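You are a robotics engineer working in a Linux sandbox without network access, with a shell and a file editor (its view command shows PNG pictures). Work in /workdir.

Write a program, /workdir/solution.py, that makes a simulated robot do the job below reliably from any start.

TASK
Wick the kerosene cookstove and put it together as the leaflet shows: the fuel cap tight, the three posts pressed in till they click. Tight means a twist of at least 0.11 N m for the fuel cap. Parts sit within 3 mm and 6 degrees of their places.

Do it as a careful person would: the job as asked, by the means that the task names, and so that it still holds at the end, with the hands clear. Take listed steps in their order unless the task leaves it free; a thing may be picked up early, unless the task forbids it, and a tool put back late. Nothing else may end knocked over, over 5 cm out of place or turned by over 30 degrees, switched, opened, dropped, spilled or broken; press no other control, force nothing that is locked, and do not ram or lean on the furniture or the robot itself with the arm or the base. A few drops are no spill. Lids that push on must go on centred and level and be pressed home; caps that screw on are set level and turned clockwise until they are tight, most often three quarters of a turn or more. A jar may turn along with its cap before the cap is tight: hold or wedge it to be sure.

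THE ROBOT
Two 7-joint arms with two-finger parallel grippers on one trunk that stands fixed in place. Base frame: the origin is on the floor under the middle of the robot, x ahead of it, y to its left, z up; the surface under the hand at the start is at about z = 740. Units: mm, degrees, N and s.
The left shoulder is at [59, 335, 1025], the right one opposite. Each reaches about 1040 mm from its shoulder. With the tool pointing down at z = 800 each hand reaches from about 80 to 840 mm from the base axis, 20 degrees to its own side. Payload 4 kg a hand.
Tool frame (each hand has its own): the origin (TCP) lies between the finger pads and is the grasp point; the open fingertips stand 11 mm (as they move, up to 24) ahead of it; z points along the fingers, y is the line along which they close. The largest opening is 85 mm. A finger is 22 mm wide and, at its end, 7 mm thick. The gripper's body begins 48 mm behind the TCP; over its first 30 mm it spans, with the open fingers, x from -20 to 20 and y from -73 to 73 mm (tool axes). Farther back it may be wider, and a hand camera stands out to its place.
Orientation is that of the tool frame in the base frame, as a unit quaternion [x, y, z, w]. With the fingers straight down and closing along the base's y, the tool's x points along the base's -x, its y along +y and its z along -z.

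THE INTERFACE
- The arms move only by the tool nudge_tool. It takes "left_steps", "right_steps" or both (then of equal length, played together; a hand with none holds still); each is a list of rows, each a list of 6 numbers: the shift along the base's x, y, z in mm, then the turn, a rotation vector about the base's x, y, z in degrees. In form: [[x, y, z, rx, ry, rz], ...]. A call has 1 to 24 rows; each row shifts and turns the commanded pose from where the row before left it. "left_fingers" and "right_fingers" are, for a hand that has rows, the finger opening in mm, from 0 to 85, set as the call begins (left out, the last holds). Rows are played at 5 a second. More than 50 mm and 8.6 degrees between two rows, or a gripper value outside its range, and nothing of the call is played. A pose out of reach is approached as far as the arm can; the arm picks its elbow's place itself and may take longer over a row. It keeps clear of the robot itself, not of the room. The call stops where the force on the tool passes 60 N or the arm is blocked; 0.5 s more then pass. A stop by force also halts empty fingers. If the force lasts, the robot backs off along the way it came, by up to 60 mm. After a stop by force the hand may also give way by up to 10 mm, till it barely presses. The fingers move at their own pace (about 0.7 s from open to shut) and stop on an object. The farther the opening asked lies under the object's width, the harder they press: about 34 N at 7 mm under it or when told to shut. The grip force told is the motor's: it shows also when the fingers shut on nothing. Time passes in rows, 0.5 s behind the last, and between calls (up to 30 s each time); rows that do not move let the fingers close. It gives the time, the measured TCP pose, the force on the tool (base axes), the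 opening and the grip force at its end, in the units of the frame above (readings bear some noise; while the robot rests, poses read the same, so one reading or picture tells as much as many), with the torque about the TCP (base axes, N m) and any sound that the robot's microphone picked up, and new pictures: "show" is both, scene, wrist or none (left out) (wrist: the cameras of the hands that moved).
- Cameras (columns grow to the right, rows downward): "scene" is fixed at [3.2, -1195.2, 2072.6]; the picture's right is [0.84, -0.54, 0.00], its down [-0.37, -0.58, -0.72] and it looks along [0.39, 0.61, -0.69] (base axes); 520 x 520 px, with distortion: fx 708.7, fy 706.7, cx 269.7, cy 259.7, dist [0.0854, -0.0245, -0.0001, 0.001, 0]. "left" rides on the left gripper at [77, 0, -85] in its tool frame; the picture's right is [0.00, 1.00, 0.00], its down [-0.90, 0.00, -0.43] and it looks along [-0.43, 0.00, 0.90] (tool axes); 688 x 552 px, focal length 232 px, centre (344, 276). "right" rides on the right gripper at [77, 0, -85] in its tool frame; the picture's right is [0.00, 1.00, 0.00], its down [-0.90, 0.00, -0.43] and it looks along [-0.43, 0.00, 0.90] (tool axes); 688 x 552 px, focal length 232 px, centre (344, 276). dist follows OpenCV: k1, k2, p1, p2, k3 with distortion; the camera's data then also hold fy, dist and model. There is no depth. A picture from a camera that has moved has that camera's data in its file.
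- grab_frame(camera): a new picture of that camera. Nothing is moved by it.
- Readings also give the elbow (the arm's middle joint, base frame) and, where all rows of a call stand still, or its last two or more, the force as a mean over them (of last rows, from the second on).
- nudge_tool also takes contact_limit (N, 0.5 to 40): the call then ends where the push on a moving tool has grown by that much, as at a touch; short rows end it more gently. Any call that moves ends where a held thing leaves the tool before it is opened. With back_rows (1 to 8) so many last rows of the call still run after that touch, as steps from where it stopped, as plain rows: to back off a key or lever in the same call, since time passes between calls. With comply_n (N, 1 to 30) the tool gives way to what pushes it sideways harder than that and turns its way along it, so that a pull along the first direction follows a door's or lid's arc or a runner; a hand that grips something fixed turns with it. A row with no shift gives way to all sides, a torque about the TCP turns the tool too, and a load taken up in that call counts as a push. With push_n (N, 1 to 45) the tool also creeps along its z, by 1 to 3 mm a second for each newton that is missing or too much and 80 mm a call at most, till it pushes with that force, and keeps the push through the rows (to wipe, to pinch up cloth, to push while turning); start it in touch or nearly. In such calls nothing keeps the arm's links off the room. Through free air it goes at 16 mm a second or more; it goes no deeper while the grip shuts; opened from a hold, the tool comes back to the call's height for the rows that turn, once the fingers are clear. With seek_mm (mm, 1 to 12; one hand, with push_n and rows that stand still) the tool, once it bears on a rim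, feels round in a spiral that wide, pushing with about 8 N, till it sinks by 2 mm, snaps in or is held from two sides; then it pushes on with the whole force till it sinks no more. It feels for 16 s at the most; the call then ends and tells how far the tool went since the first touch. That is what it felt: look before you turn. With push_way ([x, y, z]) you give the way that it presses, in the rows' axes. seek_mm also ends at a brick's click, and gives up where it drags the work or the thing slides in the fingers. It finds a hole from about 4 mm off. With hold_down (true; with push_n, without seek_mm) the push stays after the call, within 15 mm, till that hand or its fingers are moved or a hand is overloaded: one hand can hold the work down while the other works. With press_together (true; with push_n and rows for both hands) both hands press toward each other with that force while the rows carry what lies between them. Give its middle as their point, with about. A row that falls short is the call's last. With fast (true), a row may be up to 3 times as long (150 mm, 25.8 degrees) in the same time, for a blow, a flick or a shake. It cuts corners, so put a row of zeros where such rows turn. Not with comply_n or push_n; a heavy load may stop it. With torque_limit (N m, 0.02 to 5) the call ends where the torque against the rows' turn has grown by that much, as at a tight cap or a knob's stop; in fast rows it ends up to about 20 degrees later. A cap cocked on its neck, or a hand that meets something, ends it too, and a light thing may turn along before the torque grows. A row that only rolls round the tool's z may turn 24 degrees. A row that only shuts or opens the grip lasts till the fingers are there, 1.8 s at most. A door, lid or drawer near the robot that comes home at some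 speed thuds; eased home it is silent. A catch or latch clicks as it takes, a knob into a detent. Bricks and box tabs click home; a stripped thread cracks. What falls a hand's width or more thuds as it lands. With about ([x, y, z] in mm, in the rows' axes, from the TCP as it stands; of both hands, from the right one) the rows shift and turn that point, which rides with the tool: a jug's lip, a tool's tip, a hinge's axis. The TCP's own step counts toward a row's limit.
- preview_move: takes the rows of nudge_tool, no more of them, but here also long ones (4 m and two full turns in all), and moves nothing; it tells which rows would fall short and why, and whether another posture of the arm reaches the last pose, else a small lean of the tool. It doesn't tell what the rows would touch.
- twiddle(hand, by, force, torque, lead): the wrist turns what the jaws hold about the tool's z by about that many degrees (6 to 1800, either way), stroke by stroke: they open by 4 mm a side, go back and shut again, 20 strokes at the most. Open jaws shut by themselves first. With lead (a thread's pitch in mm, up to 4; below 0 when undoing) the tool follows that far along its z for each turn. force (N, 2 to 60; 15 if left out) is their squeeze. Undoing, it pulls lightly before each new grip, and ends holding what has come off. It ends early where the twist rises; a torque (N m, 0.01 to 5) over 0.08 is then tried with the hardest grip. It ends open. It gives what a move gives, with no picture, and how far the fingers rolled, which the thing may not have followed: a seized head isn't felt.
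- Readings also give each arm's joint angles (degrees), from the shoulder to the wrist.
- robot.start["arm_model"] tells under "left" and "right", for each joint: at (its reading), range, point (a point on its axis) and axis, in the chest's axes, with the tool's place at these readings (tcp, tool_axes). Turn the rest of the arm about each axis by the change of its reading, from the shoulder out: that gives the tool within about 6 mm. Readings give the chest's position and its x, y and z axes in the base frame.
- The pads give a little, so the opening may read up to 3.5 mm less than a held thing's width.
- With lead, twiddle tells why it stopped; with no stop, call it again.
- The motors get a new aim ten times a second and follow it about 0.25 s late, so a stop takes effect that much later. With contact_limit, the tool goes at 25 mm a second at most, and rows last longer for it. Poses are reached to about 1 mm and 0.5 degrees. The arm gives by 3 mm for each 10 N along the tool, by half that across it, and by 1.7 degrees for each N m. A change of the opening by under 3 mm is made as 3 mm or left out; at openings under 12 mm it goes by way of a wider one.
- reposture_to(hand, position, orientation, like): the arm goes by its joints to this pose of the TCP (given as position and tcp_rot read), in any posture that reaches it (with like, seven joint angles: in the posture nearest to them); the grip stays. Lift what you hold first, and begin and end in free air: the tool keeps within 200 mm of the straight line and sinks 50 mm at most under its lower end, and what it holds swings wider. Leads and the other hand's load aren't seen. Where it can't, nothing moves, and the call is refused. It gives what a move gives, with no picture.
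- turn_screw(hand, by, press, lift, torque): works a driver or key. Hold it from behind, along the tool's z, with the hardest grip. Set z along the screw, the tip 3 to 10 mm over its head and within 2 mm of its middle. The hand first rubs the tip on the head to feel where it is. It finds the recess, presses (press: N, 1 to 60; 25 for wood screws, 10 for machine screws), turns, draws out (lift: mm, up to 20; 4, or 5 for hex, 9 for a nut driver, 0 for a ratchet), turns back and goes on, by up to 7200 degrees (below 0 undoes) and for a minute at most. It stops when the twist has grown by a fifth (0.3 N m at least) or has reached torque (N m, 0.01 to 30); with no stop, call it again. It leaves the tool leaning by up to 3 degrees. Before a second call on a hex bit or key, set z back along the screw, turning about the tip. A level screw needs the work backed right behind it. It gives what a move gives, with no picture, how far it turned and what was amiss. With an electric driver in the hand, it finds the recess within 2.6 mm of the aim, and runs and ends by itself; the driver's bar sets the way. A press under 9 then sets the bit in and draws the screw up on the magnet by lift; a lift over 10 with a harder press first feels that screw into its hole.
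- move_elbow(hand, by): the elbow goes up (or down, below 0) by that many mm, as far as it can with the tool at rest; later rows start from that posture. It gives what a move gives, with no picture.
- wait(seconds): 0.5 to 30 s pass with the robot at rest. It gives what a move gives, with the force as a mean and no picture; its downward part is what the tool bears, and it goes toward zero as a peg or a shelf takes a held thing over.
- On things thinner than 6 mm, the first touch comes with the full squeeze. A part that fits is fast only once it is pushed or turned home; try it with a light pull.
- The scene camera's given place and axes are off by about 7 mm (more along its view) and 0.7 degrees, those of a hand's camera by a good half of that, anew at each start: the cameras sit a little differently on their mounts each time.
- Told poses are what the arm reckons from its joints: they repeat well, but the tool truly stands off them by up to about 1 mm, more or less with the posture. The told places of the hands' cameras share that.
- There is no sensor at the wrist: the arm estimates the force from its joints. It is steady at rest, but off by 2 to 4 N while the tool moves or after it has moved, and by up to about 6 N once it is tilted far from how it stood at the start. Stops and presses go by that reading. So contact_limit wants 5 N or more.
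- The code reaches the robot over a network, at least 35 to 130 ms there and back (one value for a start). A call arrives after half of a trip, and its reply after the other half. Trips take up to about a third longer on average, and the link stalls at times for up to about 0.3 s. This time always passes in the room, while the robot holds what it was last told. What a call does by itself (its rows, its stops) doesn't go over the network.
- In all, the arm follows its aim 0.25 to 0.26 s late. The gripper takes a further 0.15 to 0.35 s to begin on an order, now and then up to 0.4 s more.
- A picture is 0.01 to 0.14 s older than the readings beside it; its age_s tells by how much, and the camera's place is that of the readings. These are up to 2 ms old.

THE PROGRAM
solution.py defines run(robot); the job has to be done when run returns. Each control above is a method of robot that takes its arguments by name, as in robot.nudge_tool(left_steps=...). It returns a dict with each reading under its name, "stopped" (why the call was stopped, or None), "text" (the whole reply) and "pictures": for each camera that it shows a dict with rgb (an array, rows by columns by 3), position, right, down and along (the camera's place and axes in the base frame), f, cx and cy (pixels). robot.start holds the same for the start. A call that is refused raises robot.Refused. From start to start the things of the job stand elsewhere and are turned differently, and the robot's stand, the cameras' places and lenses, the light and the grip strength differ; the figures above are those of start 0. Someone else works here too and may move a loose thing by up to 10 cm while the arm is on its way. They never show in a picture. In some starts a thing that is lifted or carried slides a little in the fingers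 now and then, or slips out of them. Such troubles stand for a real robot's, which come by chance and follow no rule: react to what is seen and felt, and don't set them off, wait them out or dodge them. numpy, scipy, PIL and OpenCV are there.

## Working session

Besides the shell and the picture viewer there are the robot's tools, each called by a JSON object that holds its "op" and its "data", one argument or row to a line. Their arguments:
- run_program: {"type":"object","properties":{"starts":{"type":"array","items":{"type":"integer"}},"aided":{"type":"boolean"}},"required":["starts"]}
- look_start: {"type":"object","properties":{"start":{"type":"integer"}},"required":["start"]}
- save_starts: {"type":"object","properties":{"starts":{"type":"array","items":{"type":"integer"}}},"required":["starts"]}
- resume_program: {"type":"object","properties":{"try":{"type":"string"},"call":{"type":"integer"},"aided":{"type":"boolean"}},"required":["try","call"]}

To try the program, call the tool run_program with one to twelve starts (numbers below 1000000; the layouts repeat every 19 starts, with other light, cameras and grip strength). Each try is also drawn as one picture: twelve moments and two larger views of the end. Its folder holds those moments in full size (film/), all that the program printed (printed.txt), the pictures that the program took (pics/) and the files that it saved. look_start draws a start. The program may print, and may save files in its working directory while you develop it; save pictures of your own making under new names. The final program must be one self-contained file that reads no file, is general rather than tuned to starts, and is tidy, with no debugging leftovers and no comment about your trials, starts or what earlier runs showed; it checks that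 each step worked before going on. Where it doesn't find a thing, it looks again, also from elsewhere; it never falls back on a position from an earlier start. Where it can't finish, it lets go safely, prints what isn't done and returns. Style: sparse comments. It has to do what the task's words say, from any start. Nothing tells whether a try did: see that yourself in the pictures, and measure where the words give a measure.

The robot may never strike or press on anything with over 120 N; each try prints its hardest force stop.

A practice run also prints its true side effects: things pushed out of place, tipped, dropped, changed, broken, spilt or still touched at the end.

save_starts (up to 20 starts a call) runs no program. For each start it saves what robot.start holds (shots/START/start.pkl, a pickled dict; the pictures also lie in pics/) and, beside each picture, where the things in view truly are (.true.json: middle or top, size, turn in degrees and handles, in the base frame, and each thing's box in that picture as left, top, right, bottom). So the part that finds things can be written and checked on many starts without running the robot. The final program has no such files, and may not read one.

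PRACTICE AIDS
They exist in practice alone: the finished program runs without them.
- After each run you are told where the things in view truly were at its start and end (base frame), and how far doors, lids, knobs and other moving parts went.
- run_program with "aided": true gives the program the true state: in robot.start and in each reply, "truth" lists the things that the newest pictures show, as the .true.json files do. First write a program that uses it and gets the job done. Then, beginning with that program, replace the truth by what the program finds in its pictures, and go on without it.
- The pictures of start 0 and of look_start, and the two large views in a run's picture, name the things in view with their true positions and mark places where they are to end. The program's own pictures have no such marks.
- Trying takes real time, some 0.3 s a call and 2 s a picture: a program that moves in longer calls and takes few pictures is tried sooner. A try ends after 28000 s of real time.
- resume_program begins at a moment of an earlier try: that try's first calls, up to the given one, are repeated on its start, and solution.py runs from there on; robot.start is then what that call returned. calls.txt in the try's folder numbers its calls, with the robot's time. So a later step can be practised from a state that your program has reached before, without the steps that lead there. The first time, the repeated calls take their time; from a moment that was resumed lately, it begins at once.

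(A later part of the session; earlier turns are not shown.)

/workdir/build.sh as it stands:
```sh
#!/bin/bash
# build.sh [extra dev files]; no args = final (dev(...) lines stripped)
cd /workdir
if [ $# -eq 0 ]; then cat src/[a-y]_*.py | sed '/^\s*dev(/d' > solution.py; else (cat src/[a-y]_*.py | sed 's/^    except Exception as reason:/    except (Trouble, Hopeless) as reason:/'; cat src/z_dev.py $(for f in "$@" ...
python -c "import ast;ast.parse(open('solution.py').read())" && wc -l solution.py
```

{"op": "run_program", "data": {
  "starts": [0,4,9,10,14],
  "aided": true
}}

```text
start 0: the program ran to its end; ended at 1464 s after 643 calls; force stops 0; side effects: none; picture: runs/028_start0/film.png
truly, at the start (base frame, mm): cotton wick middle [595.0, 105.0, 781.0], turned -90.0 degrees; cotton wick middle [595.0, 153.0, 781.0], turned -90.0 degrees; cotton wick middle [595.0, 201.0, 781.0], turned -90.0 degrees; cotton wick middle [595.0, 249.0, 781.0], turned -90.0 degrees; cotton wick middle [547.0, 105.0, 781.0], turned -90.0 degrees; cotton wick middle [547.0, 153.0, 781.0], turned -90.0 degrees; cotton wick middle [547.0, 201.0, 781.0], turned -90.0 degrees; cotton wick middle [547.0, 249.0, 781.0], turned -90.0 degrees; narrow flame sleeve middle [497.0, -213.0, 782.0], turned -106.0 degrees; flame spreader middle [659.0, -239.0, 764.0], turned -8.0 degrees; wide flame sleeve middle [760.0, -450.0, 793.0], turned 65.0 degrees; burner casing middle [778.0, -255.0, 799.0], turned -90.0 degrees; pot ring middle [715.0, 209.0, 764.0], turned -89.0 degrees; fuel cap middle [591.0, -420.0, 761.0], turned -116.0 degrees; stove post middle [565.0, -220.0, 820.0], turned -90.0 degrees; stove post middle [565.0, -280.0, 820.0], turned -90.0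 degrees
truly, at the end (base frame, mm): cotton wick middle [675.0, 12.0, 816.0], turned -107.0 degrees; cotton wick middle [701.0, -34.0, 841.0], turned -75.0 degrees; cotton wick middle [675.0, -95.0, 841.0], turned -166.0 degrees; cotton wick middle [649.0, -85.0, 841.0], turned 179.0 degrees; cotton wick middle [711.0, -60.0, 841.0], turned -165.0 degrees; cotton wick middle [701.0, -85.0, 841.0], turned 163.0 degrees; cotton wick middle [556.0, -20.0, 756.0], turned -163.0 degrees; cotton wick middle [675.0, -24.0, 841.0], turned -44.0 degrees; narrow flame sleeve middle [497.0, -213.0, 782.0], turned -106.0 degrees; flame spreader middle [659.0, -239.0, 764.0], turned -8.0 degrees; wide flame sleeve middle [760.0, -450.0, 793.0], turned 65.0 degrees; burner casing middle [778.0, -255.0, 799.0], turned -90.0 degrees; pot ring middle [718.0, 239.0, 764.0], turned -89.0 degrees; fuel cap middle [591.0, -420.0, 761.0], turned -116.0 degrees; stove post middle [565.0, -220.0, 820.0], turned -90.0 degrees; stove post middle [565.0, -280.0, 820.0], turned -90.0 degrees
done 0
the wick slipped out of the hand; trying again
the wick is out of reach; trying again
the wick is out of reach; trying again
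done 1
done 2
the wick slipped out of the hand; trying again
done 3
done 4
the wick slipped out of the hand; trying again
the wick is out of reach; trying again
done 5
the wick slipped out of the hand; trying again
the wick is out of reach; trying again
the wick is not where it was; trying again
the wick is not where it was; trying again
the fingers missed the wick; trying again
the wick is not where it was; trying again
the wick is not where it was; trying again
the wick is not where it was; trying again
the wick is out of reach; trying again
the wick is not where it was; trying again
the wick is out of reach; trying again
the wick is out of reach; trying again
the wick is not where it was; trying again
the wick is out of reach; trying again
HOPELESS 6 the wick is not in its place

start 4: the program ran to its end; ended at 738 s after 412 calls; force stops 0; side effects: none; picture: runs/028_start4/film.png
truly, at the start (base frame, mm): cotton wick middle [545.0, 155.0, 781.0], turned -90.0 degrees; cotton wick middle [545.0, 203.0, 781.0], turned -90.0 degrees; cotton wick middle [545.0, 251.0, 781.0], turned -90.0 degrees; cotton wick middle [545.0, 299.0, 781.0], turned -90.0 degrees; cotton wick middle [497.0, 155.0, 781.0], turned -90.0 degrees; cotton wick middle [497.0, 203.0, 781.0], turned -90.0 degrees; cotton wick middle [497.0, 251.0, 781.0], turned -90.0 degrees; cotton wick middle [497.0, 299.0, 781.0], turned -90.0 degrees; narrow flame sleeve middle [615.0, -190.0, 787.0], turned -90.0 degrees; flame spreader middle [458.0, -111.0, 760.0], turned 85.0 degrees; wide flame sleeve middle [801.0, -404.0, 788.0], turned 55.0 degrees; burner casing middle [728.0, -205.0, 799.0], turned -90.0 degrees; pot ring middle [670.0, 310.0, 764.0], turned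 -176.0 degrees; fuel cap middle [641.0, -354.0, 761.0], turned -26.0 degrees; stove post middle [515.0, -170.0, 820.0], turned -90.0 degrees; stove post middle [515.0, -230.0, 820.0], turned -90.0 degrees
truly, at the end (base frame, mm): cotton wick middle [600.0, -35.0, 841.0], turned -36.0 degrees; cotton wick middle [650.0, 15.0, 841.0], turned -90.0 degrees; cotton wick middle [625.0, -46.0, 841.0], turned 0.0 degrees; cotton wick middle [589.0, -9.0, 841.0], turned -157.0 degrees; cotton wick middle [661.0, -10.0, 841.0], turned -151.0 degrees; cotton wick middle [650.0, -35.0, 841.0], turned -90.0 degrees; cotton wick middle [625.0, 26.0, 841.0], turned -165.0 degrees; narrow flame sleeve middle [615.0, -190.0, 787.0], turned -90.0 degrees; flame spreader middle [458.0, -111.0, 760.0], turned 85.0 degrees; wide flame sleeve middle [801.0, -404.0, 788.0], turned 55.0 degrees; burner casing middle [728.0, -205.0, 799.0], turned -90.0 degrees; pot ring middle [670.0, 310.0, 764.0], turned -176.0 degrees; fuel cap middle [641.0, -354.0, 761.0], turned -26.0 degrees; stove post middle [515.0, -170.0, 820.0], turned -90.0 degrees; stove post middle [515.0, -230.0, 820.0], turned -90.0 degrees; stove post middle [515.0, -290.0, 820.0], turned -90.0 degrees
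done 0
the wick does not sit in its place; trying again
done 1
done 2
the wick slipped out of the hand; trying again
done 3
done 4
the wick does not sit in its place; trying again
done 5
the wick is out of reach; trying again
the wick slipped out of the hand; trying again
done 6
the wick slipped out of the hand; trying again
done 7

start 9: the program ran to its end; ended at 1603 s after 705 calls; force stops 0; side effects: none; picture: runs/028_start9/film.png
truly, at the start (base frame, mm): cotton wick middle [545.0, 155.0, 781.0], turned -90.0 degrees; cotton wick middle [545.0, 203.0, 781.0], turned -90.0 degrees; cotton wick middle [545.0, 251.0, 781.0], turned -90.0 degrees; cotton wick middle [545.0, 299.0, 781.0], turned -90.0 degrees; cotton wick middle [497.0, 155.0, 781.0], turned -90.0 degrees; cotton wick middle [497.0, 203.0, 781.0], turned -90.0 degrees; cotton wick middle [497.0, 251.0, 781.0], turned -90.0 degrees; cotton wick middle [497.0, 299.0, 781.0], turned -90.0 degrees; narrow flame sleeve middle [615.0, -190.0, 787.0], turned -90.0 degrees; flame spreader middle [610.0, -280.0, 764.0], turned -90.0 degrees; wide flame sleeve middle [779.0, -381.0, 791.0], turned 106.0 degrees; burner casing middle [728.0, -205.0, 799.0], turned -90.0 degrees; pot ring middle [685.0, 250.0, 764.0], turned -90.0 degrees; fuel cap middle [531.0, -357.0, 761.0], turned -55.0 degrees; stove post middle [515.0, -170.0, 820.0], turned -90.0 degrees; stove post middle [515.0, -230.0, 820.0], turned -90.0 degrees
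truly, at the end (base frame, mm): cotton wick middle [600.0, 15.0, 841.0], turned 25.0 degrees; cotton wick middle [651.0, 16.0, 841.0], turned -50.0 degrees; cotton wick middle [625.0, -46.0, 841.0], turned 0.0 degrees; cotton wick middle [506.0, -41.0, 756.0], turned -159.0 degrees; cotton wick middle [661.0, -10.0, 841.0], turned -151.0 degrees; cotton wick middle [651.0, -36.0, 841.0], turned 149.0 degrees; cotton wick middle [585.0, 110.0, 756.0], turned -110.0 degrees; cotton wick middle [625.0, 25.0, 841.0], turned -165.0 degrees; narrow flame sleeve middle [615.0, -190.0, 787.0], turned -90.0 degrees; flame spreader middle [610.0, -280.0, 764.0], turned -90.0 degrees; wide flame sleeve middle [779.0, -382.0, 791.0], turned 106.0 degrees; burner casing middle [728.0, -205.0, 799.0], turned -90.0 degrees; pot ring middle [685.0, 250.0, 764.0], turned -90.0 degrees; fuel cap middle [531.0, -357.0, 761.0], turned -55.0 degrees; stove post middle [515.0, -170.0, 820.0], turned -90.0 degrees; stove post middle [515.0, -230.0, 820.0], turned -90.0 degrees
done 0
the wick slipped out of the hand; trying again
the wick slipped out of the hand; trying again
the wick is out of reach; trying again
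done 1
done 2
the wick slipped out of the hand; trying again
done 3
done 4
done 5
the wick is out of reach; trying again
the wick is out of reach; trying again
the wick is not where it was; trying again
the wick slipped out of the hand; trying again
the wick is not where it was; trying again
done 6
the wick is out of reach; trying again
the wick is not where it was; trying again
the wick slipped out of the hand; trying again
the wick is out of reach; trying again
the wick is out of reach; trying again
the wick is not where it was; trying again
the wick is not where it was; trying again
the wick is not where it was; trying again
the wick is out of reach; trying again
the wick is not where it was; trying again
the wick is out of reach; trying again
the wick is not where it was; trying again
the wick is out of reach; trying again
the wick is out of reach; trying again
HOPELESS 7 the wick is not in its place

start 10: the program ran to its end; ended at 1394 s after 670 calls; force stops 0; side effects: none; picture: runs/028_start10/film.png
truly, at the start (base frame, mm): cotton wick middle [645.0, 55.0, 781.0], turned -90.0 degrees; cotton wick middle [645.0, 103.0, 781.0], turned -90.0 degrees; cotton wick middle [645.0, 151.0, 781.0], turned -90.0 degrees; cotton wick middle [645.0, 199.0, 781.0], turned -90.0 degrees; cotton wick middle [597.0, 55.0, 781.0], turned -90.0 degrees; cotton wick middle [597.0, 103.0, 781.0], turned -90.0 degrees; cotton wick middle [597.0, 151.0, 781.0], turned -90.0 degrees; cotton wick middle [597.0, 199.0, 781.0], turned -90.0 degrees; narrow flame sleeve middle [684.0, -298.0, 787.0], turned -170.0 degrees; flame spreader middle [556.0, -160.0, 760.0], turned 92.0 degrees; wide flame sleeve middle [791.0, -490.0, 793.0], turned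 6.0 degrees; burner casing middle [828.0, -305.0, 799.0], turned -90.0 degrees; pot ring middle [785.0, 150.0, 764.0], turned -90.0 degrees; fuel cap middle [651.0, -499.0, 761.0], turned 107.0 degrees; stove post middle [615.0, -270.0, 820.0], turned -90.0 degrees; stove post middle [615.0, -330.0, 820.0], turned -90.0 degrees
truly, at the end (base frame, mm): cotton wick middle [700.0, -84.0, 841.0], turned -168.0 degrees; cotton wick middle [751.0, -85.0, 841.0], turned -150.0 degrees; cotton wick middle [725.0, -147.0, 841.0], turned -75.0 degrees; cotton wick middle [701.0, 22.0, 756.0], turned -104.0 degrees; cotton wick middle [761.0, -110.0, 841.0], turned 167.0 degrees; cotton wick middle [751.0, -136.0, 841.0], turned -104.0 degrees; cotton wick middle [700.0, -135.0, 841.0], turned -177.0 degrees; cotton wick middle [725.0, -74.0, 841.0], turned 178.0 degrees; narrow flame sleeve middle [685.0, -284.0, 787.0], turned -172.0 degrees; flame spreader middle [555.0, -160.0, 760.0], turned 92.0 degrees; wide flame sleeve middle [791.0, -490.0, 793.0], turned 6.0 degrees; burner casing middle [699.0, -385.0, 810.0], turned -117.0 degrees; pot ring middle [785.0, 150.0, 764.0], turned -90.0 degrees; fuel cap middle [572.0, -564.0, 749.0], turned -98.0 degrees; stove post middle [615.0, -270.0, 820.0], turned -90.0 degrees; stove post middle [615.0, -330.0, 820.0], turned -90.0 degrees
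done 0
the wick does not sit in its place; trying again
done 1
done 2
the wick slipped out of the hand; trying again
done 3
done 4
the wick slipped out of the hand; trying again
the wick is out of reach; trying again
the wick is out of reach; trying again
done 5
the wick is not where it was; trying again
the wick slipped out of the hand; trying again
the wick is not where it was; trying again
done 6
the wick is not where it was; trying again
the wick is not where it was; trying again
the wick is not where it was; trying again
the wick is out of reach; trying again
the wick is not where it was; trying again
the burner casing slipped out of the hand; trying again
the wick is not where it was; trying again
HOPELESS 7 the wick is not to be found

start 14: the program ran to its end; ended at 2425 s after 1136 calls; force stops 0; side effects: none; picture: runs/028_start14/film.png
truly, at the start (base frame, mm): cotton wick middle [595.0, 55.0, 781.0], turned -90.0 degrees; cotton wick middle [595.0, 103.0, 781.0], turned -90.0 degrees; cotton wick middle [595.0, 151.0, 781.0], turned -90.0 degrees; cotton wick middle [595.0, 199.0, 781.0], turned -90.0 degrees; cotton wick middle [547.0, 55.0, 781.0], turned -90.0 degrees; cotton wick middle [547.0, 103.0, 781.0], turned -90.0 degrees; cotton wick middle [547.0, 151.0, 781.0], turned -90.0 degrees; cotton wick middle [547.0, 199.0, 781.0], turned -90.0 degrees; narrow flame sleeve middle [691.0, -507.0, 787.0], turned -176.0 degrees; flame spreader middle [580.0, -484.0, 764.0], turned -109.0 degrees; wide flame sleeve middle [805.0, -521.0, 789.0], turned 21.0 degrees; burner casing middle [778.0, -305.0, 799.0], turned -90.0 degrees; pot ring middle [769.0, 234.0, 764.0], turned 9.0 degrees; fuel cap middle [733.0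, -411.0, 761.0], turned 100.0 degrees; stove post middle [565.0, -270.0, 820.0], turned -90.0 degrees; stove post middle [565.0, -330.0, 820.0], turned -90.0 degrees
truly, at the end (base frame, mm): cotton wick middle [649.0, -84.0, 841.0], turned 67.0 degrees; cotton wick middle [700.0, -84.0, 841.0], turned -150.0 degrees; cotton wick middle [675.0, -146.0, 841.0], turned -13.0 degrees; cotton wick middle [650.0, -135.0, 841.0], turned 93.0 degrees; cotton wick middle [711.0, -109.0, 841.0], turned 175.0 degrees; cotton wick middle [700.0, -135.0, 841.0], turned -120.0 degrees; cotton wick middle [589.0, 127.0, 756.0], turned 86.0 degrees; cotton wick middle [675.0, -74.0, 841.0], turned -166.0 degrees; narrow flame sleeve middle [691.0, -507.0, 787.0], turned -176.0 degrees; flame spreader middle [579.0, -487.0, 764.0], turned -110.0 degrees; wide flame sleeve middle [805.0, -521.0, 789.0], turned 21.0 degrees; burner casing middle [596.0, -446.0, 823.0], turned -54.0 degrees; pot ring middle [769.0, 234.0, 764.0], turned 9.0 degrees; fuel cap middle [788.0, -414.0, 761.0], turned 101.0 degrees; stove post middle [565.0, -270.0, 820.0], turned -90.0 degrees; stove post middle [565.0, -330.0, 820.0], turned -90.0 degrees
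done 0
the wick does not sit in its place; trying again
done 1
done 2
the wick slipped out of the hand; trying again
done 3
done 4
the wick slipped out of the hand; trying again
the wick is out of reach; trying again
the fingers missed the wick; trying again
the fingers missed the wick; trying again
the wick slipped out of the hand; trying again
the wick is not where it was; trying again
the wick slipped out of the hand; trying again
done 5
the wick slipped out of the hand; trying again
the wick is not where it was; trying again
the wick is out of reach; trying again
the wick is not where it was; trying again
the wick is out of reach; trying again
the wick is not where it was; trying again
done 6
the wick is not where it was; trying again
the wick is out of reach; trying again
the wick is out of reach; trying again
the wick is out of reach; trying again
the burner casing slipped out of the hand; trying again
the wick is not where it was; trying again
the wick is not where it was; trying again
the wick is not where it was; trying again
the wick is out of reach; trying again
the wick is not where it was; trying again
the wick is not where it was; trying again
the wick is not where it was; trying again
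the wick is not where it was; trying again
the fingers missed the wick; trying again
HOPELESS 7 the wick is not in its place
```

```bash
cd /workdir && cat lg.sh dr.py && for s in 0; do grep -E '^## ' runs/028_start$s/log.txt | grep -vE '^## (load|stove|lower|cal)' | cut -c1-230 | sed -n '9,200p'; done
```

```text
#!/bin/bash
# lg.sh run [from-regex] : dev notes, wicks left out
grep '^##\|^view' runs/$1/log.txt | awk '/^view/{v=$2;next}{print v, $0}' | sed -n "/${2:-plan}/,\$p" | sed 's/## //; s/flame sleeve//; s/  */ /g; s/\[ /[/g' | cut -c1-${W:-150}
import re,sys,glob,pickle,numpy as np
# dr.py runglob : each drop, where the thing lay after, and what followed
for run in sorted(glob.glob('runs/'+sys.argv[1])):
    L=[l.strip() for l in open(run+'/log.txt') if l.startswith(('## ','view'))]; v=0; print(run[5:])
    for i,l in enumerate(L):
        if l.startswith('view'): v=int(l.split()[1])
        if l.startswith('## DROP'):
            name,at=re.match(r'## DROP (.*?) (\[.*)',l).groups(); lay=[]
            for k in range(v+1,v+5):
                try: d=pickle.load(open(f'{run}/v{k:03d}.pkl','rb'))
                except: break
                S=d['stove'][0]
                lay=[f"{(np.array(t['centre'])-S).round().astype(int).tolist()}/{t['tilt']}" for t in d['truth'] if t['name'].endswith(name) and not (name=='wick' and t['tilt']<4 and abs(t['centre'][2]-811)>29.5 and (t['centre'][2]>830 or abs((t['centre'][0]-S[0]+104)**2-576)<100)) and not (name=='stove post' and t['tilt']<2 and (abs(t['centre'][2]-881)<2))] or lay
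            nxt=[]
            for m in L[i+1:]:
                if m.startswith('## DROP') or len(nxt)>5: break
                w=m.split()
                if w[1]=='search': nxt.append('s'+(re.search(r'\[([\d.]*)',m)[1]))
                elif w[1]=='plan': nxt.append('P:'+w[2][:3]+('-' if 'None' in m else ''))
                elif w[1] in('detour','seated','perch'): nxt.append(w[1][:3])
            print('  ',v,name.replace(' flame sleeve','')[:14],re.sub(r'[ .]+',' ',at),'->',*lay,'|',*nxt)
## plan wick ('right', 1.2, 15) [546.3 104.9 752. ] ax[0. 0. 1.] yaw0.0
## again wick in its holder 0.48 [-0.1  0.   0. ] err[-0.8 -0.1  0. ] tilt 0.0/0
## plan wick ('right', 0.9, 15) [594.  105.2 752. ] ax[0. 0. 1.] yaw0.0
## again wick in its holder 0.55 [ 0.5 -0.1  0. ] err[-0.5  0.1  0. ] tilt 0.0/0
## DROP wick [-61. 134. 161.]
## search wick []
## perch wick [(np.float64(0.83), 146, [0, 72, 64], 89), (np.float64(0.81), 147, [0, 72, 66], 90), (np.float64(0.68), 59, [-3, 73, 54], 69), (np.float64(0.28), 171, [-44, 25, 104], 92), (np.float64(0.28), 169, [-44, 24, 104], 91),
## plan wick None [702.1   4.  815.8] ax[-0.957  0.291  0.013] yaw70.4
## search wick []
## perch wick [(np.float64(0.82), 147, [0, 73, 64], 90), (np.float64(0.8), 147, [0, 72, 66], 90), (np.float64(0.3), 170, [-44, 25, 104], 90), (np.float64(0.27), 169, [-44, 26, 103], 90), (np.float64(0.27), 164, [-49, 12, 103], 88)
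## plan wick None [702.    4.5 816.3] ax[-0.958  0.288 -0.002] yaw73.7
## search wick []
## perch wick [(np.float64(0.81), 147, [0, 73, 64], 90), (np.float64(0.8), 148, [0, 73, 63], 87), (np.float64(0.28), 169, [-44, 26, 104], 88), (np.float64(0.28), 162, [-51, 10, 101], 89)]
## search wick [0.41 0.41 0.41 0.4 ]
## perch wick [(np.float64(0.67), 169, [0, 73, 66], 90), (np.float64(0.66), 169, [0, 73, 66], 89), (np.float64(0.66), 168, [0, 73, 66], 90), (np.float64(0.52), 81, [-8, 69, 50], 48), (np.float64(0.46), 36, [3, 67, 51], 71), (np.fl
## plan wick ('left', 1.5, 28) [546. 153. 752.] ax[0. 0. 1.] yaw0.0
## again wick in its holder 0.58 [ 0.5 -0.1  0. ] err[-0.5 -0.1  0. ] tilt 0.0/0
## plan wick ('left', 0.8, 28) [594.5 153.3 752. ] ax[0. 0. 1.] yaw0.0
## again wick in its holder 0.58 [-0.1  0.1  0. ] err[-0.6  0.4  0. ] tilt 0.0/0
## plan wick ('left', 1.5, 28) [546.2 200.8 752. ] ax[0. 0. 1.] yaw0.0
## again wick in its holder 0.52 [0.2 0.4 0. ] err[-0.6  0.2  0. ] tilt 0.0/0
## DROP wick [-97. 191. 161.]
## search wick [0.64 0.61 0.45]
## perch wick [(np.float64(0.84), 170, [0, 73, 63], 90), (np.float64(0.82), 170, [0, 72, 63], 89), (np.float64(0.79), 170, [-1, 73, 65], 89), (np.float64(0.68), 140, [-62, 124, 2], 90), (np.float64(0.67), 140, [-62, 124, 2], 91), 
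## plan wick ('left', 1.5, 15) [594.2 201.  752. ] ax[0. 0. 1.] yaw0.0
## again wick in its holder 0.67 [0.4 0.4 0. ] err[-0.4  0.4  0. ] tilt 0.0/0
## plan wick ('left', 0.4, 15) [546.  248.7 752. ] ax[0. 0. 1.] yaw0.0
## again wick in its holder 0.59 [0.4 0.2 0. ] err[-0.6 -0.1  0. ] tilt 0.0/0
## plan wick ('left', 0.5, 15) [594.  248.8 752. ] ax[0. 0. 1.] yaw0.0
## again wick in its holder 0.64 [0.7 0.2 0. ] err[-0.3  0.1  0. ] tilt 0.0/0
## DROP wick [-60. 168. 160.]
## search wick [0.71]
## plan wick None [523.8  93.2 752.7] ax[-0.001  1.    -0.013] yaw0.0
## plan wick None [593.8  85.3 756. ] ax[ 0.671 -0.741  0.   ] yaw42.1
## plan wick None [620.4  66.4 756. ] ax[ 0.766  0.643 -0.   ] yaw-50.0
## detour wick left 6.8 [513.9  45.2 743.9] ax[-0.5   -0.866  0.   ] yaw-59.6
## again wick 0.71 [2.  0.6 0. ] err[ 0.4  0.7 -0. ] tilt 90.0/90
## plan wick None [513.9  45.2 743.9] ax[-0.5   -0.866  0.   ] yaw-59.6
## plan wick None [523.8  93.2 752.7] ax[-0.001  1.    -0.013] yaw0.0
## plan wick None [593.8  85.3 756. ] ax[ 0.671 -0.741  0.   ] yaw42.1
## detour wick left 6.7 [524.6 -65.4 743.9] ax[-0.866 -0.5   -0.   ] yaw8.4
## again wick 0.72 [0.2 1.  0. ] err[-1.   0.4 -0. ] tilt 90.0/90
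## plan wick None [524.6 -65.4 743.9] ax[-0.866 -0.5   -0.   ] yaw8.4
## plan wick None [513.9  45.2 743.9] ax[-0.5   -0.866  0.   ] yaw-59.6
## plan wick None [523.8  93.2 752.7] ax[-0.001  1.    -0.013] yaw0.0
## search wick [0.66 0.4  0.27]
## perch wick [(np.float64(0.8), 170, [-174, -19, 1], 102), (np.float64(0.79), 170, [-174, -19, 1], 78), (np.float64(0.76), 173, [-174, -19, 5], 71), (np.float64(0.7), 126, [-1, 73, 64], 91), (np.float64(0.69), 126, [-1, 72, 65], 
## plan wick None [525.  -64.2 759.4] ax[-0.844 -0.492 -0.212] yaw-79.9
## plan wick None [524.6 -65.4 743.9] ax[-0.866 -0.5   -0.   ] yaw8.4
## plan wick None [513.9  45.2 743.9] ax[-0.5   -0.866  0.   ] yaw-59.6
## detour wick left 4.3 [594.  105.2 752. ] ax[0. 0. 1.] yaw-105.0
## again wick 0.67 [-1.4 -2.2  0. ] err[-2.  -2.1 -0.1] tilt 90.0/90
## plan wick ('left', 1.1, 15) [594.  105.2 752. ] ax[0. 0. 1.] yaw-105.0
## again wick in its holder 0.49 [0.4 0.1 0. ] err[ 0.4 -0.6  0. ] tilt 0.0/0
## plan wick None [525.  -64.2 759.4] ax[-0.844 -0.492 -0.212] yaw-79.9
## plan wick None [524.6 -65.4 743.9] ax[-0.866 -0.5   -0.   ] yaw8.4
## detour wick left 3.9 [594.  105.2 752. ] ax[0. 0. 1.] yaw-105.0
## again wick 0.63 [0.7 0.8 0. ] err[ 0.1  0.  -6.1] tilt 90.0/75
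## DROP wick [-118.   62.  163.]
## search wick [0.6  0.43 0.43 0.  ]
## perch wick [(np.float64(0.75), 167, [-1, 73, 64], 92), (np.float64(0.75), 163, [-1, 73, 66], 90), (np.float64(0.59), 136, [-120, 40, 3], 89), (np.float64(0.58), 132, [-119, 40, 8], 78), (np.float64(0.56), 132, [-119, 41, 9], 86
## plan wick None [525.  -64.2 759.4] ax[-0.844 -0.492 -0.212] yaw-79.9
## plan wick None [546.1   7.9 754.3] ax[ 0.298 -0.954  0.009] yaw17.2
## search wick [0.4  0.39 0.  ]
## perch wick [(np.float64(0.71), 167, [-1, 73, 67], 87), (np.float64(0.71), 165, [-1, 73, 67], 92), (np.float64(0.69), 165, [-1, 73, 68], 93), (np.float64(0.65), 172, [-2, 73, 70], 83), (np.float64(0.58), 133, [-119, 40, 3], 89),
## plan wick None [525.  -64.2 759.4] ax[-0.844 -0.492 -0.212] yaw-79.9
## plan wick None [523.5  93.  756. ] ax[-0.001  1.     0.   ] yaw0.1
## detour wick right 6.0 [524.5   5.6 743.9] ax[-0.866  0.5    0.   ] yaw-123.2
## again wick 0.29 [-2.8  0.7  0. ] err[-35.4 142.7  -0. ] tilt 90.0/90
## search wick [0.33 0.   0.  ]
## perch wick [(np.float64(0.78), 177, [0, 73, 64], 90), (np.float64(0.75), 177, [-1, 73, 66], 91), (np.float64(0.72), 19, [67, 2, 68], 59), (np.float64(0.67), 180, [0, 73, 67], 84), (np.float64(0.6), 10, [69, 2, 57], 60), (np.flo
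## search wick [0.4  0.38 0.36 0.32 0.2 ]
## perch wick [(np.float64(0.68), 170, [0, 73, 66], 92), (np.float64(0.68), 169, [0, 73, 66], 91), (np.float64(0.67), 169, [0, 73, 65], 90), (np.float64(0.62), 169, [0, 72, 64], 87), (np.float64(0.53), 81, [-8, 68, 50], 49), (np.f
## search wick [0.6  0.53 0.39 0.39 0.23 0.22]
## perch wick [(np.float64(0.45), 106, [1, -54, 140], 27), (np.float64(0.36), 152, [39, -80, 85], 90), (np.float64(0.36), 101, [46, -66, 59], 75), (np.float64(0.32), 141, [43, -69, 69], 73)]
## plan wick ('right', 2.0, 15) [ 509.8 -203.   740. ] ax[0. 0. 1.] yaw0.0
## again wick 0.00 [0. 0. 0.] err[ -46.2 -183.    13. ] tilt 0.0/90
## search wick [0.41 0.29]
## perch wick [(np.float64(0.74), 128, [-119, 39, 4], 91), (np.float64(0.73), 130, [-119, 39, 4], 89), (np.float64(0.67), 146, [-120, 39, 6], 83), (np.float64(0.53), 155, [-121, 35, 15], 82), (np.float64(0.52), 74, [45, -75, 74], 
## plan wick None [525.  -64.2 759.4] ax[-0.844 -0.492 -0.212] yaw-79.9
## plan wick None [563.6 -48.9 756.5] ax[-0.291  0.957 -0.014] yaw17.1
## detour wick left 8.4 [513.9  65.2 743.9] ax[-0.5   -0.866  0.   ] yaw120.4
## again wick 0.47 [-0.3  1.2 -2.1] err[-1.1  0.1 -2. ] tilt 90.7/90
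## search wick [0.44 0.39 0.39]
## perch wick [(np.float64(0.64), 125, [-119, 40, 3], 92), (np.float64(0.63), 125, [-119, 40, 3], 89), (np.float64(0.57), 125, [-119, 40, 7], 79), (np.float64(0.52), 167, [-2, 73, 74], 65), (np.float64(0.45), 161, [0, 72, 76], 70)
## plan wick None [525.  -64.2 759.4] ax[-0.844 -0.492 -0.212] yaw-79.9
## plan wick None [523.4 172.7 753.2] ax[-0.001 -1.    -0.008] yaw0.0
## detour wick left 4.7 [493.9 345.6 743.9] ax[0.866 0.5   0.   ] yaw-45.3
## again wick 0.28 [-0.1  1.2 -0.8] err[-32.6 164.9  -3.5] tilt 90.0/90
## search wick [0.36 0.   0.  ]
## perch wick [(np.float64(0.76), 176, [-2, 73, 66], 91), (np.float64(0.75), 176, [-1, 73, 64], 90), (np.float64(0.71), 14, [66, 1, 67], 60), (np.float64(0.69), 180, [0, 73, 67], 85), (np.float64(0.61), 9, [69, -2, 57], 59), (np.f
## search wick [0.37 0.37 0.29 0.18]
## perch wick [(np.float64(0.67), 169, [0, 73, 66], 90), (np.float64(0.67), 169, [0, 72, 65], 90), (np.float64(0.67), 168, [0, 72, 65], 90), (np.float64(0.63), 170, [1, 72, 65], 88), (np.float64(0.49), 82, [-8, 68, 50], 48), (np.f
## search wick [0.64 0.25 0.25 0.25 0.22 0.21]
## perch wick [(np.float64(0.4), 96, [45, -67, 59], 75), (np.float64(0.32), 170, [42, -80, 82], 70), (np.float64(0.31), 63, [46, -66, 57], 65), (np.float64(0.26), 143, [41, -71, 71], 70), (np.float64(0.26), 97, [42, -61, 56], 63)]
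## plan wick ('left', 2.6, 15) [ 509.8 -201.2  740. ] ax[0. 0. 1.] yaw0.0
## again wick 0.00 [0. 0. 0.] err[ -46.2 -181.2   13. ] tilt 0.0/90
## search wick [0.73 0.73 0.73 0.3  0.29]
## search wick [0.37 0.36 0.34 0.29 0.2 ]
## perch wick [(np.float64(0.65), 169, [0, 73, 65], 90), (np.float64(0.65), 168, [0, 73, 66], 90), (np.float64(0.65), 168, [0, 73, 65], 90), (np.float64(0.54), 42, [-3, 67, 53], 75), (np.float64(0.49), 79, [-8, 69, 49], 49), (np.f
## search wick [0.38 0.37 0.25 0.21 0.17]
## perch wick [(np.float64(0.44), 107, [1, -54, 140], 27), (np.float64(0.33), 170, [40, -80, 83], 67), (np.float64(0.3), 140, [42, -69, 70], 72), (np.float64(0.28), 71, [45, -67, 59], 58)]
## plan wick None [525.  -64.2 759.4] ax[-0.844 -0.492 -0.212] yaw-79.9
## plan wick None [ 559.2 -455.3  752.2] ax[1.    0.01  0.009] yaw-84.7
## detour wick right 5.1 [ 520.  -490.9  744. ] ax[ 0. -1.  0.] yaw-161.6
## again wick 0.30 [0.  0.2 0.4] err[ -86.7 -359.9  -88.4] tilt 90.0/0
## search wick [0.33 0.31 0.2  0.2  0.19]
## perch wick [(np.float64(0.46), 82, [-109, -197, 86], 25), (np.float64(0.45), 96, [-115, -173, 29], 18), (np.float64(0.45), 73, [-113, -211, 106], 28), (np.float64(0.44), 109, [-114, -176, 38], 18), (np.float64(0.43), 48, [-111,
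## search wick [0.33 0.31 0.31 0.3  0.21]
## perch wick [(np.float64(0.7), 170, [0, 73, 66], 92), (np.float64(0.7), 169, [0, 73, 66], 88), (np.float64(0.69), 169, [0, 73, 67], 88), (np.float64(0.52), 81, [-8, 69, 50], 47), (np.float64(0.44), 76, [8, 65, 50], 54), (np.floa
## search wick [0.49 0.35 0.27 0.2  0.18]
## perch wick [(np.float64(0.45), 109, [2, -53, 140], 28), (np.float64(0.39), 103, [46, -66, 60], 80), (np.float64(0.33), 158, [43, -71, 72], 89), (np.float64(0.33), 155, [41, -76, 72], 80), (np.float64(0.31), 160, [44, -74, 72], 
## search wick [0.47 0.39 0.33 0.  ]
## perch wick [(np.float64(0.74), 90, [-1, 72, 66], 90), (np.float64(0.74), 89, [-1, 72, 66], 87), (np.float64(0.74), 89, [-1, 72, 65], 90), (np.float64(0.66), 82, [-119, 39, 5], 93), (np.float64(0.65), 81, [-119, 39, 5], 87), (np
## plan wick None [ 721.3 -100.   755.9] ax[ 0.537 -0.843 -0.   ] yaw32.5
## search wick [0.33 0.32 0.27 0.23 0.21 0.19]
## perch wick [(np.float64(0.48), 102, [-110, -179, 37], 32), (np.float64(0.46), 101, [-111, -224, 137], 30), (np.float64(0.46), 81, [-109, -196, 85], 25), (np.float64(0.4), 92, [-108, -202, 97], 19), (np.float64(0.37), 92, [-174,
## search wick [0.36 0.32 0.32 0.3  0.16]
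## perch wick [(np.float64(0.59), 169, [0, 73, 66], 90), (np.float64(0.58), 169, [0, 74, 68], 90), (np.float64(0.58), 169, [0, 73, 67], 90), (np.float64(0.47), 50, [4, 67, 52], 68), (np.float64(0.43), 171, [1, 77, 77], 71), (np.fl
## search wick [0.4  0.39 0.28 0.2  0.19]
## perch wick [(np.float64(0.41), 174, [42, -84, 84], 82), (np.float64(0.4), 116, [1, -54, 138], 32), (np.float64(0.36), 155, [43, -73, 74], 84), (np.float64(0.35), 144, [44, -67, 63], 85), (np.float64(0.33), 170, [40, -79, 83], 6
## plan wick None [525.  -64.2 759.4] ax[-0.844 -0.492 -0.212] yaw-79.9
## plan wick None [ 559.9 -455.   752.4] ax[1.    0.    0.003] yaw-88.1
## detour wick right 5.0 [ 520.  -490.9  744. ] ax[ 0. -1.  0.] yaw-161.6
## again wick 0.29 [-0.1 -0.  -0.4] err[ -86.2 -360.   -88.6] tilt 89.2/0
## search wick [0.31 0.31 0.3  0.3  0.22 0.17]
## perch wick [(np.float64(0.51), 72, [-112, -174, 25], 31), (np.float64(0.48), 92, [-115, -173, 29], 18), (np.float64(0.45), 109, [-114, -175, 38], 17), (np.float64(0.45), 79, [-113, -215, 117], 29), (np.float64(0.43), 67, [-113,
## plan wick None [525.  -64.2 759.4] ax[-0.844 -0.492 -0.212] yaw-79.9
## plan wick None [ 558.8 -223.7  753.4] ax[ 0.035 -0.312  0.949] yaw0.6
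## search wick [0.33 0.32 0.25 0.25 0.21 0.19]
## perch wick [(np.float64(0.44), 117, [-115, -174, 38], 12), (np.float64(0.44), 97, [-114, -173, 30], 18), (np.float64(0.44), 50, [-110, -202, 96], 26), (np.float64(0.37), 74, [-177, -161, 50], 77), (np.float64(0.36), 90, [-174, 
## search wick [0.4  0.4  0.29 0.22 0.  ]
## perch wick [(np.float64(0.67), 169, [0, 72, 65], 92), (np.float64(0.66), 169, [0, 72, 64], 87), (np.float64(0.66), 168, [0, 72, 65], 88), (np.float64(0.5), 79, [-8, 69, 49], 47), (np.float64(0.43), 178, [-1, 76, 74], 75), (np.f
## search wick [0.66 0.38 0.37 0.21 0.21 0.2 ]
## perch wick [(np.float64(0.45), 109, [1, -54, 140], 28), (np.float64(0.38), 152, [39, -80, 84], 91), (np.float64(0.32), 124, [49, -76, 62], 72), (np.float64(0.3), 155, [41, -77, 74], 75), (np.float64(0.27), 132, [45, -68, 62], 7
## search wick [0.43 0.41 0.   0.  ]
## perch wick [(np.float64(0.77), 88, [0, 72, 64], 90), (np.float64(0.76), 87, [0, 72, 65], 88), (np.float64(0.68), 84, [-119, 40, 3], 92), (np.float64(0.67), 82, [-119, 40, 3], 88), (np.float64(0.59), 90, [-120, 39, 9], 77), (np.
## plan wick None [731.8 -96.3 755.8] ax[ 0.277 -0.961  0.   ] yaw16.1
## search wick [0.32 0.32 0.31 0.2  0.18 0.17]
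## perch wick [(np.float64(0.51), 72, [-113, -209, 105], 30), (np.float64(0.46), 79, [-113, -214, 115], 29), (np.float64(0.4), 109, [-114, -225, 136], 27), (np.float64(0.39), 90, [-113, -220, 126], 27), (np.float64(0.38), 93, [-11
## plan wick None [525.  -64.2 759.4] ax[-0.844 -0.492 -0.212] yaw-79.9
## plan wick None [ 561.3 -254.7  831.6] ax[-0.009 -0.503  0.864] yaw-0.3
## detour wick right 4.3 [ 534.5 -494.8  743.9] ax[-0.5   -0.866  0.   ] yaw-59.6
## again wick 0.07 [-0.1  1.5 -3.4] err[ -88.  -182.6   12.3] tilt 30.0/0
## search wick [0.62 0.47 0.27 0.26 0.  ]
## perch wick [(np.float64(0.63), 113, [-119, 34, 10], 84), (np.float64(0.6), 114, [-119, 32, 12], 87), (np.float64(0.49), 127, [-120, 29, 18], 80), (np.float64(0.41), 160, [22, 19, 122], 43), (np.float64(0.4), 183, [32, -10, 104]
## plan wick None [525.  -64.2 759.4] ax[-0.844 -0.492 -0.212] yaw-79.9
## plan wick None [550.   -7.6 756.4] ax[ 0.33  -0.943 -0.032] yaw20.4
```

```bash
cd /workdir && cp -r src src_v6 && ./build.sh && awk 'length>120{print FILENAME": "FNR}' solution.py; grep -nE 'dev\(|versus|fmt\(|truth|pickle|open\(' solution.py; python dr.py '028_*' | cut -c1-220
```

```text
1702 solution.py
028_start0
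   23 wick [-61 134 161 ] -> [0, 72, 64]/90 | s per P:wic- s per P:wic-
   46 wick [-97 191 161 ] -> [0, 72, 64]/90 [-61, 124, 4]/90 | s0.64 per P:wic P:wic P:wic
   57 wick [-60 168 160 ] -> [0, 72, 64]/90 [-31, 145, 4]/90 [-61, 124, 4]/90 | s0.71 P:wic- P:wic- P:wic- det P:wic-
   75 wick [-118 62 163 ] -> [0, 72, 64]/90 [-119, 40, 4]/90 | s0.6 per P:wic- P:wic- s0.4 per
028_start10
   23 wick [ -9 38 161 ] -> [32, -7, 101]/92 | s per P:wic- det P:wic P:wic
   38 wick [-72 132 161 ] -> [-214, 80, -8]/90 [-85, 43, 64]/90 | s per P:wic- det P:wic P:wic
   51 wick [-67 197 160 ] -> [-214, 80, -8]/90 [-24, 132, 4]/90 [-215, -162, -8]/90 | s0.74 P:wic- P:wic- P:wic- s0.69 per
   82 wick [-167 131 167 ] -> [-181, 50, -8]/90 [-24, 132, 4]/90 [-25, -25, 89]/180 | s0.8 P:wic- P:wic- det s0.7 per
   158 burner casing [ -51 -327 170 ] -> [-26, -275, 58]/90 | s0.74 P:wic- det s per s0.6
028_start14
   23 wick [-28 70 161 ] -> [37, -8, 101]/95 | s0.22 per P:wic- det P:wic P:wic
   38 wick [-128 262 161 ] -> [-174, -86, -8]/90 [-85, 236, 4]/90 | s0.69 per P:wic P:wic P:wic
   49 wick [-51 114 161 ] -> [-174, -86, -8]/90 [-72, 64, 64]/90 [-85, 236, 4]/90 | s per P:wic- det P:wic- P:wic-
   92 wick [-155 -51 163 ] -> [-148, -11, 4]/90 [-24, -26, 89]/180 [-85, 236, 4]/90 | s0.73 P:wic- P:wic- det s0.64 per
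   219 burner casing [ 43 -244 161 ] -> [-79, -336, 71]/70 | s0.21 per P:wic- det s per
028_start4
   23 wick [ -7 38 160 ] -> [74, -48, 64]/90 | s per P:wic- det P:wic P:wic
   38 wick [-115 227 160 ] -> [-116, -440, -8]/90 [-91, 115, 4]/90 | s0.68 per P:wic P:wic P:wic
   49 wick [-36 50 162 ] -> [-115, -440, -8]/90 [-33, -17, 99]/88 [-90, 115, 4]/90 | s per P:wic- det P:wic- P:wic-
   67 wick [-125 285 165 ] -> [-177, 60, -2]/104 [-106, 378, 4]/90 | s0.85 P:wic- P:wic- det P:wic P:wic-
   77 wick [-134 61 166 ] -> [-124, 113, 4]/90 | s0.78 P:wic- det P:wic
028_start9
   23 wick [-62 133 159 ] -> [-27, 68, 64]/90 | s per P:wic- det s per
   45 wick [-100 193 161 ] -> [-114, 98, 4]/90 [-39, 120, 4]/90 | s0.36 per P:wic P:wic P:wic
   56 wick [-39 48 161 ] -> [-114, 98, 4]/90 [-17, -33, 100]/90 [-39, 120, 4]/90 | P:wic- P:wic- s0.36 per P:wic- P:wic-
   79 wick [ -90 -115 165 ] -> [-115, 98, 4]/90 [-120, -98, 4]/90 [-40, 120, 4]/90 | P:wic s0.37 per s0.37 per s0.75
   123 wick [-95 -90 171 ] -> [-25, 25, 89]/180 [-119, -31, 4]/90 [-40, 120, 4]/90 | s0.63 per P:wic- s0.65 per P:wic-
```

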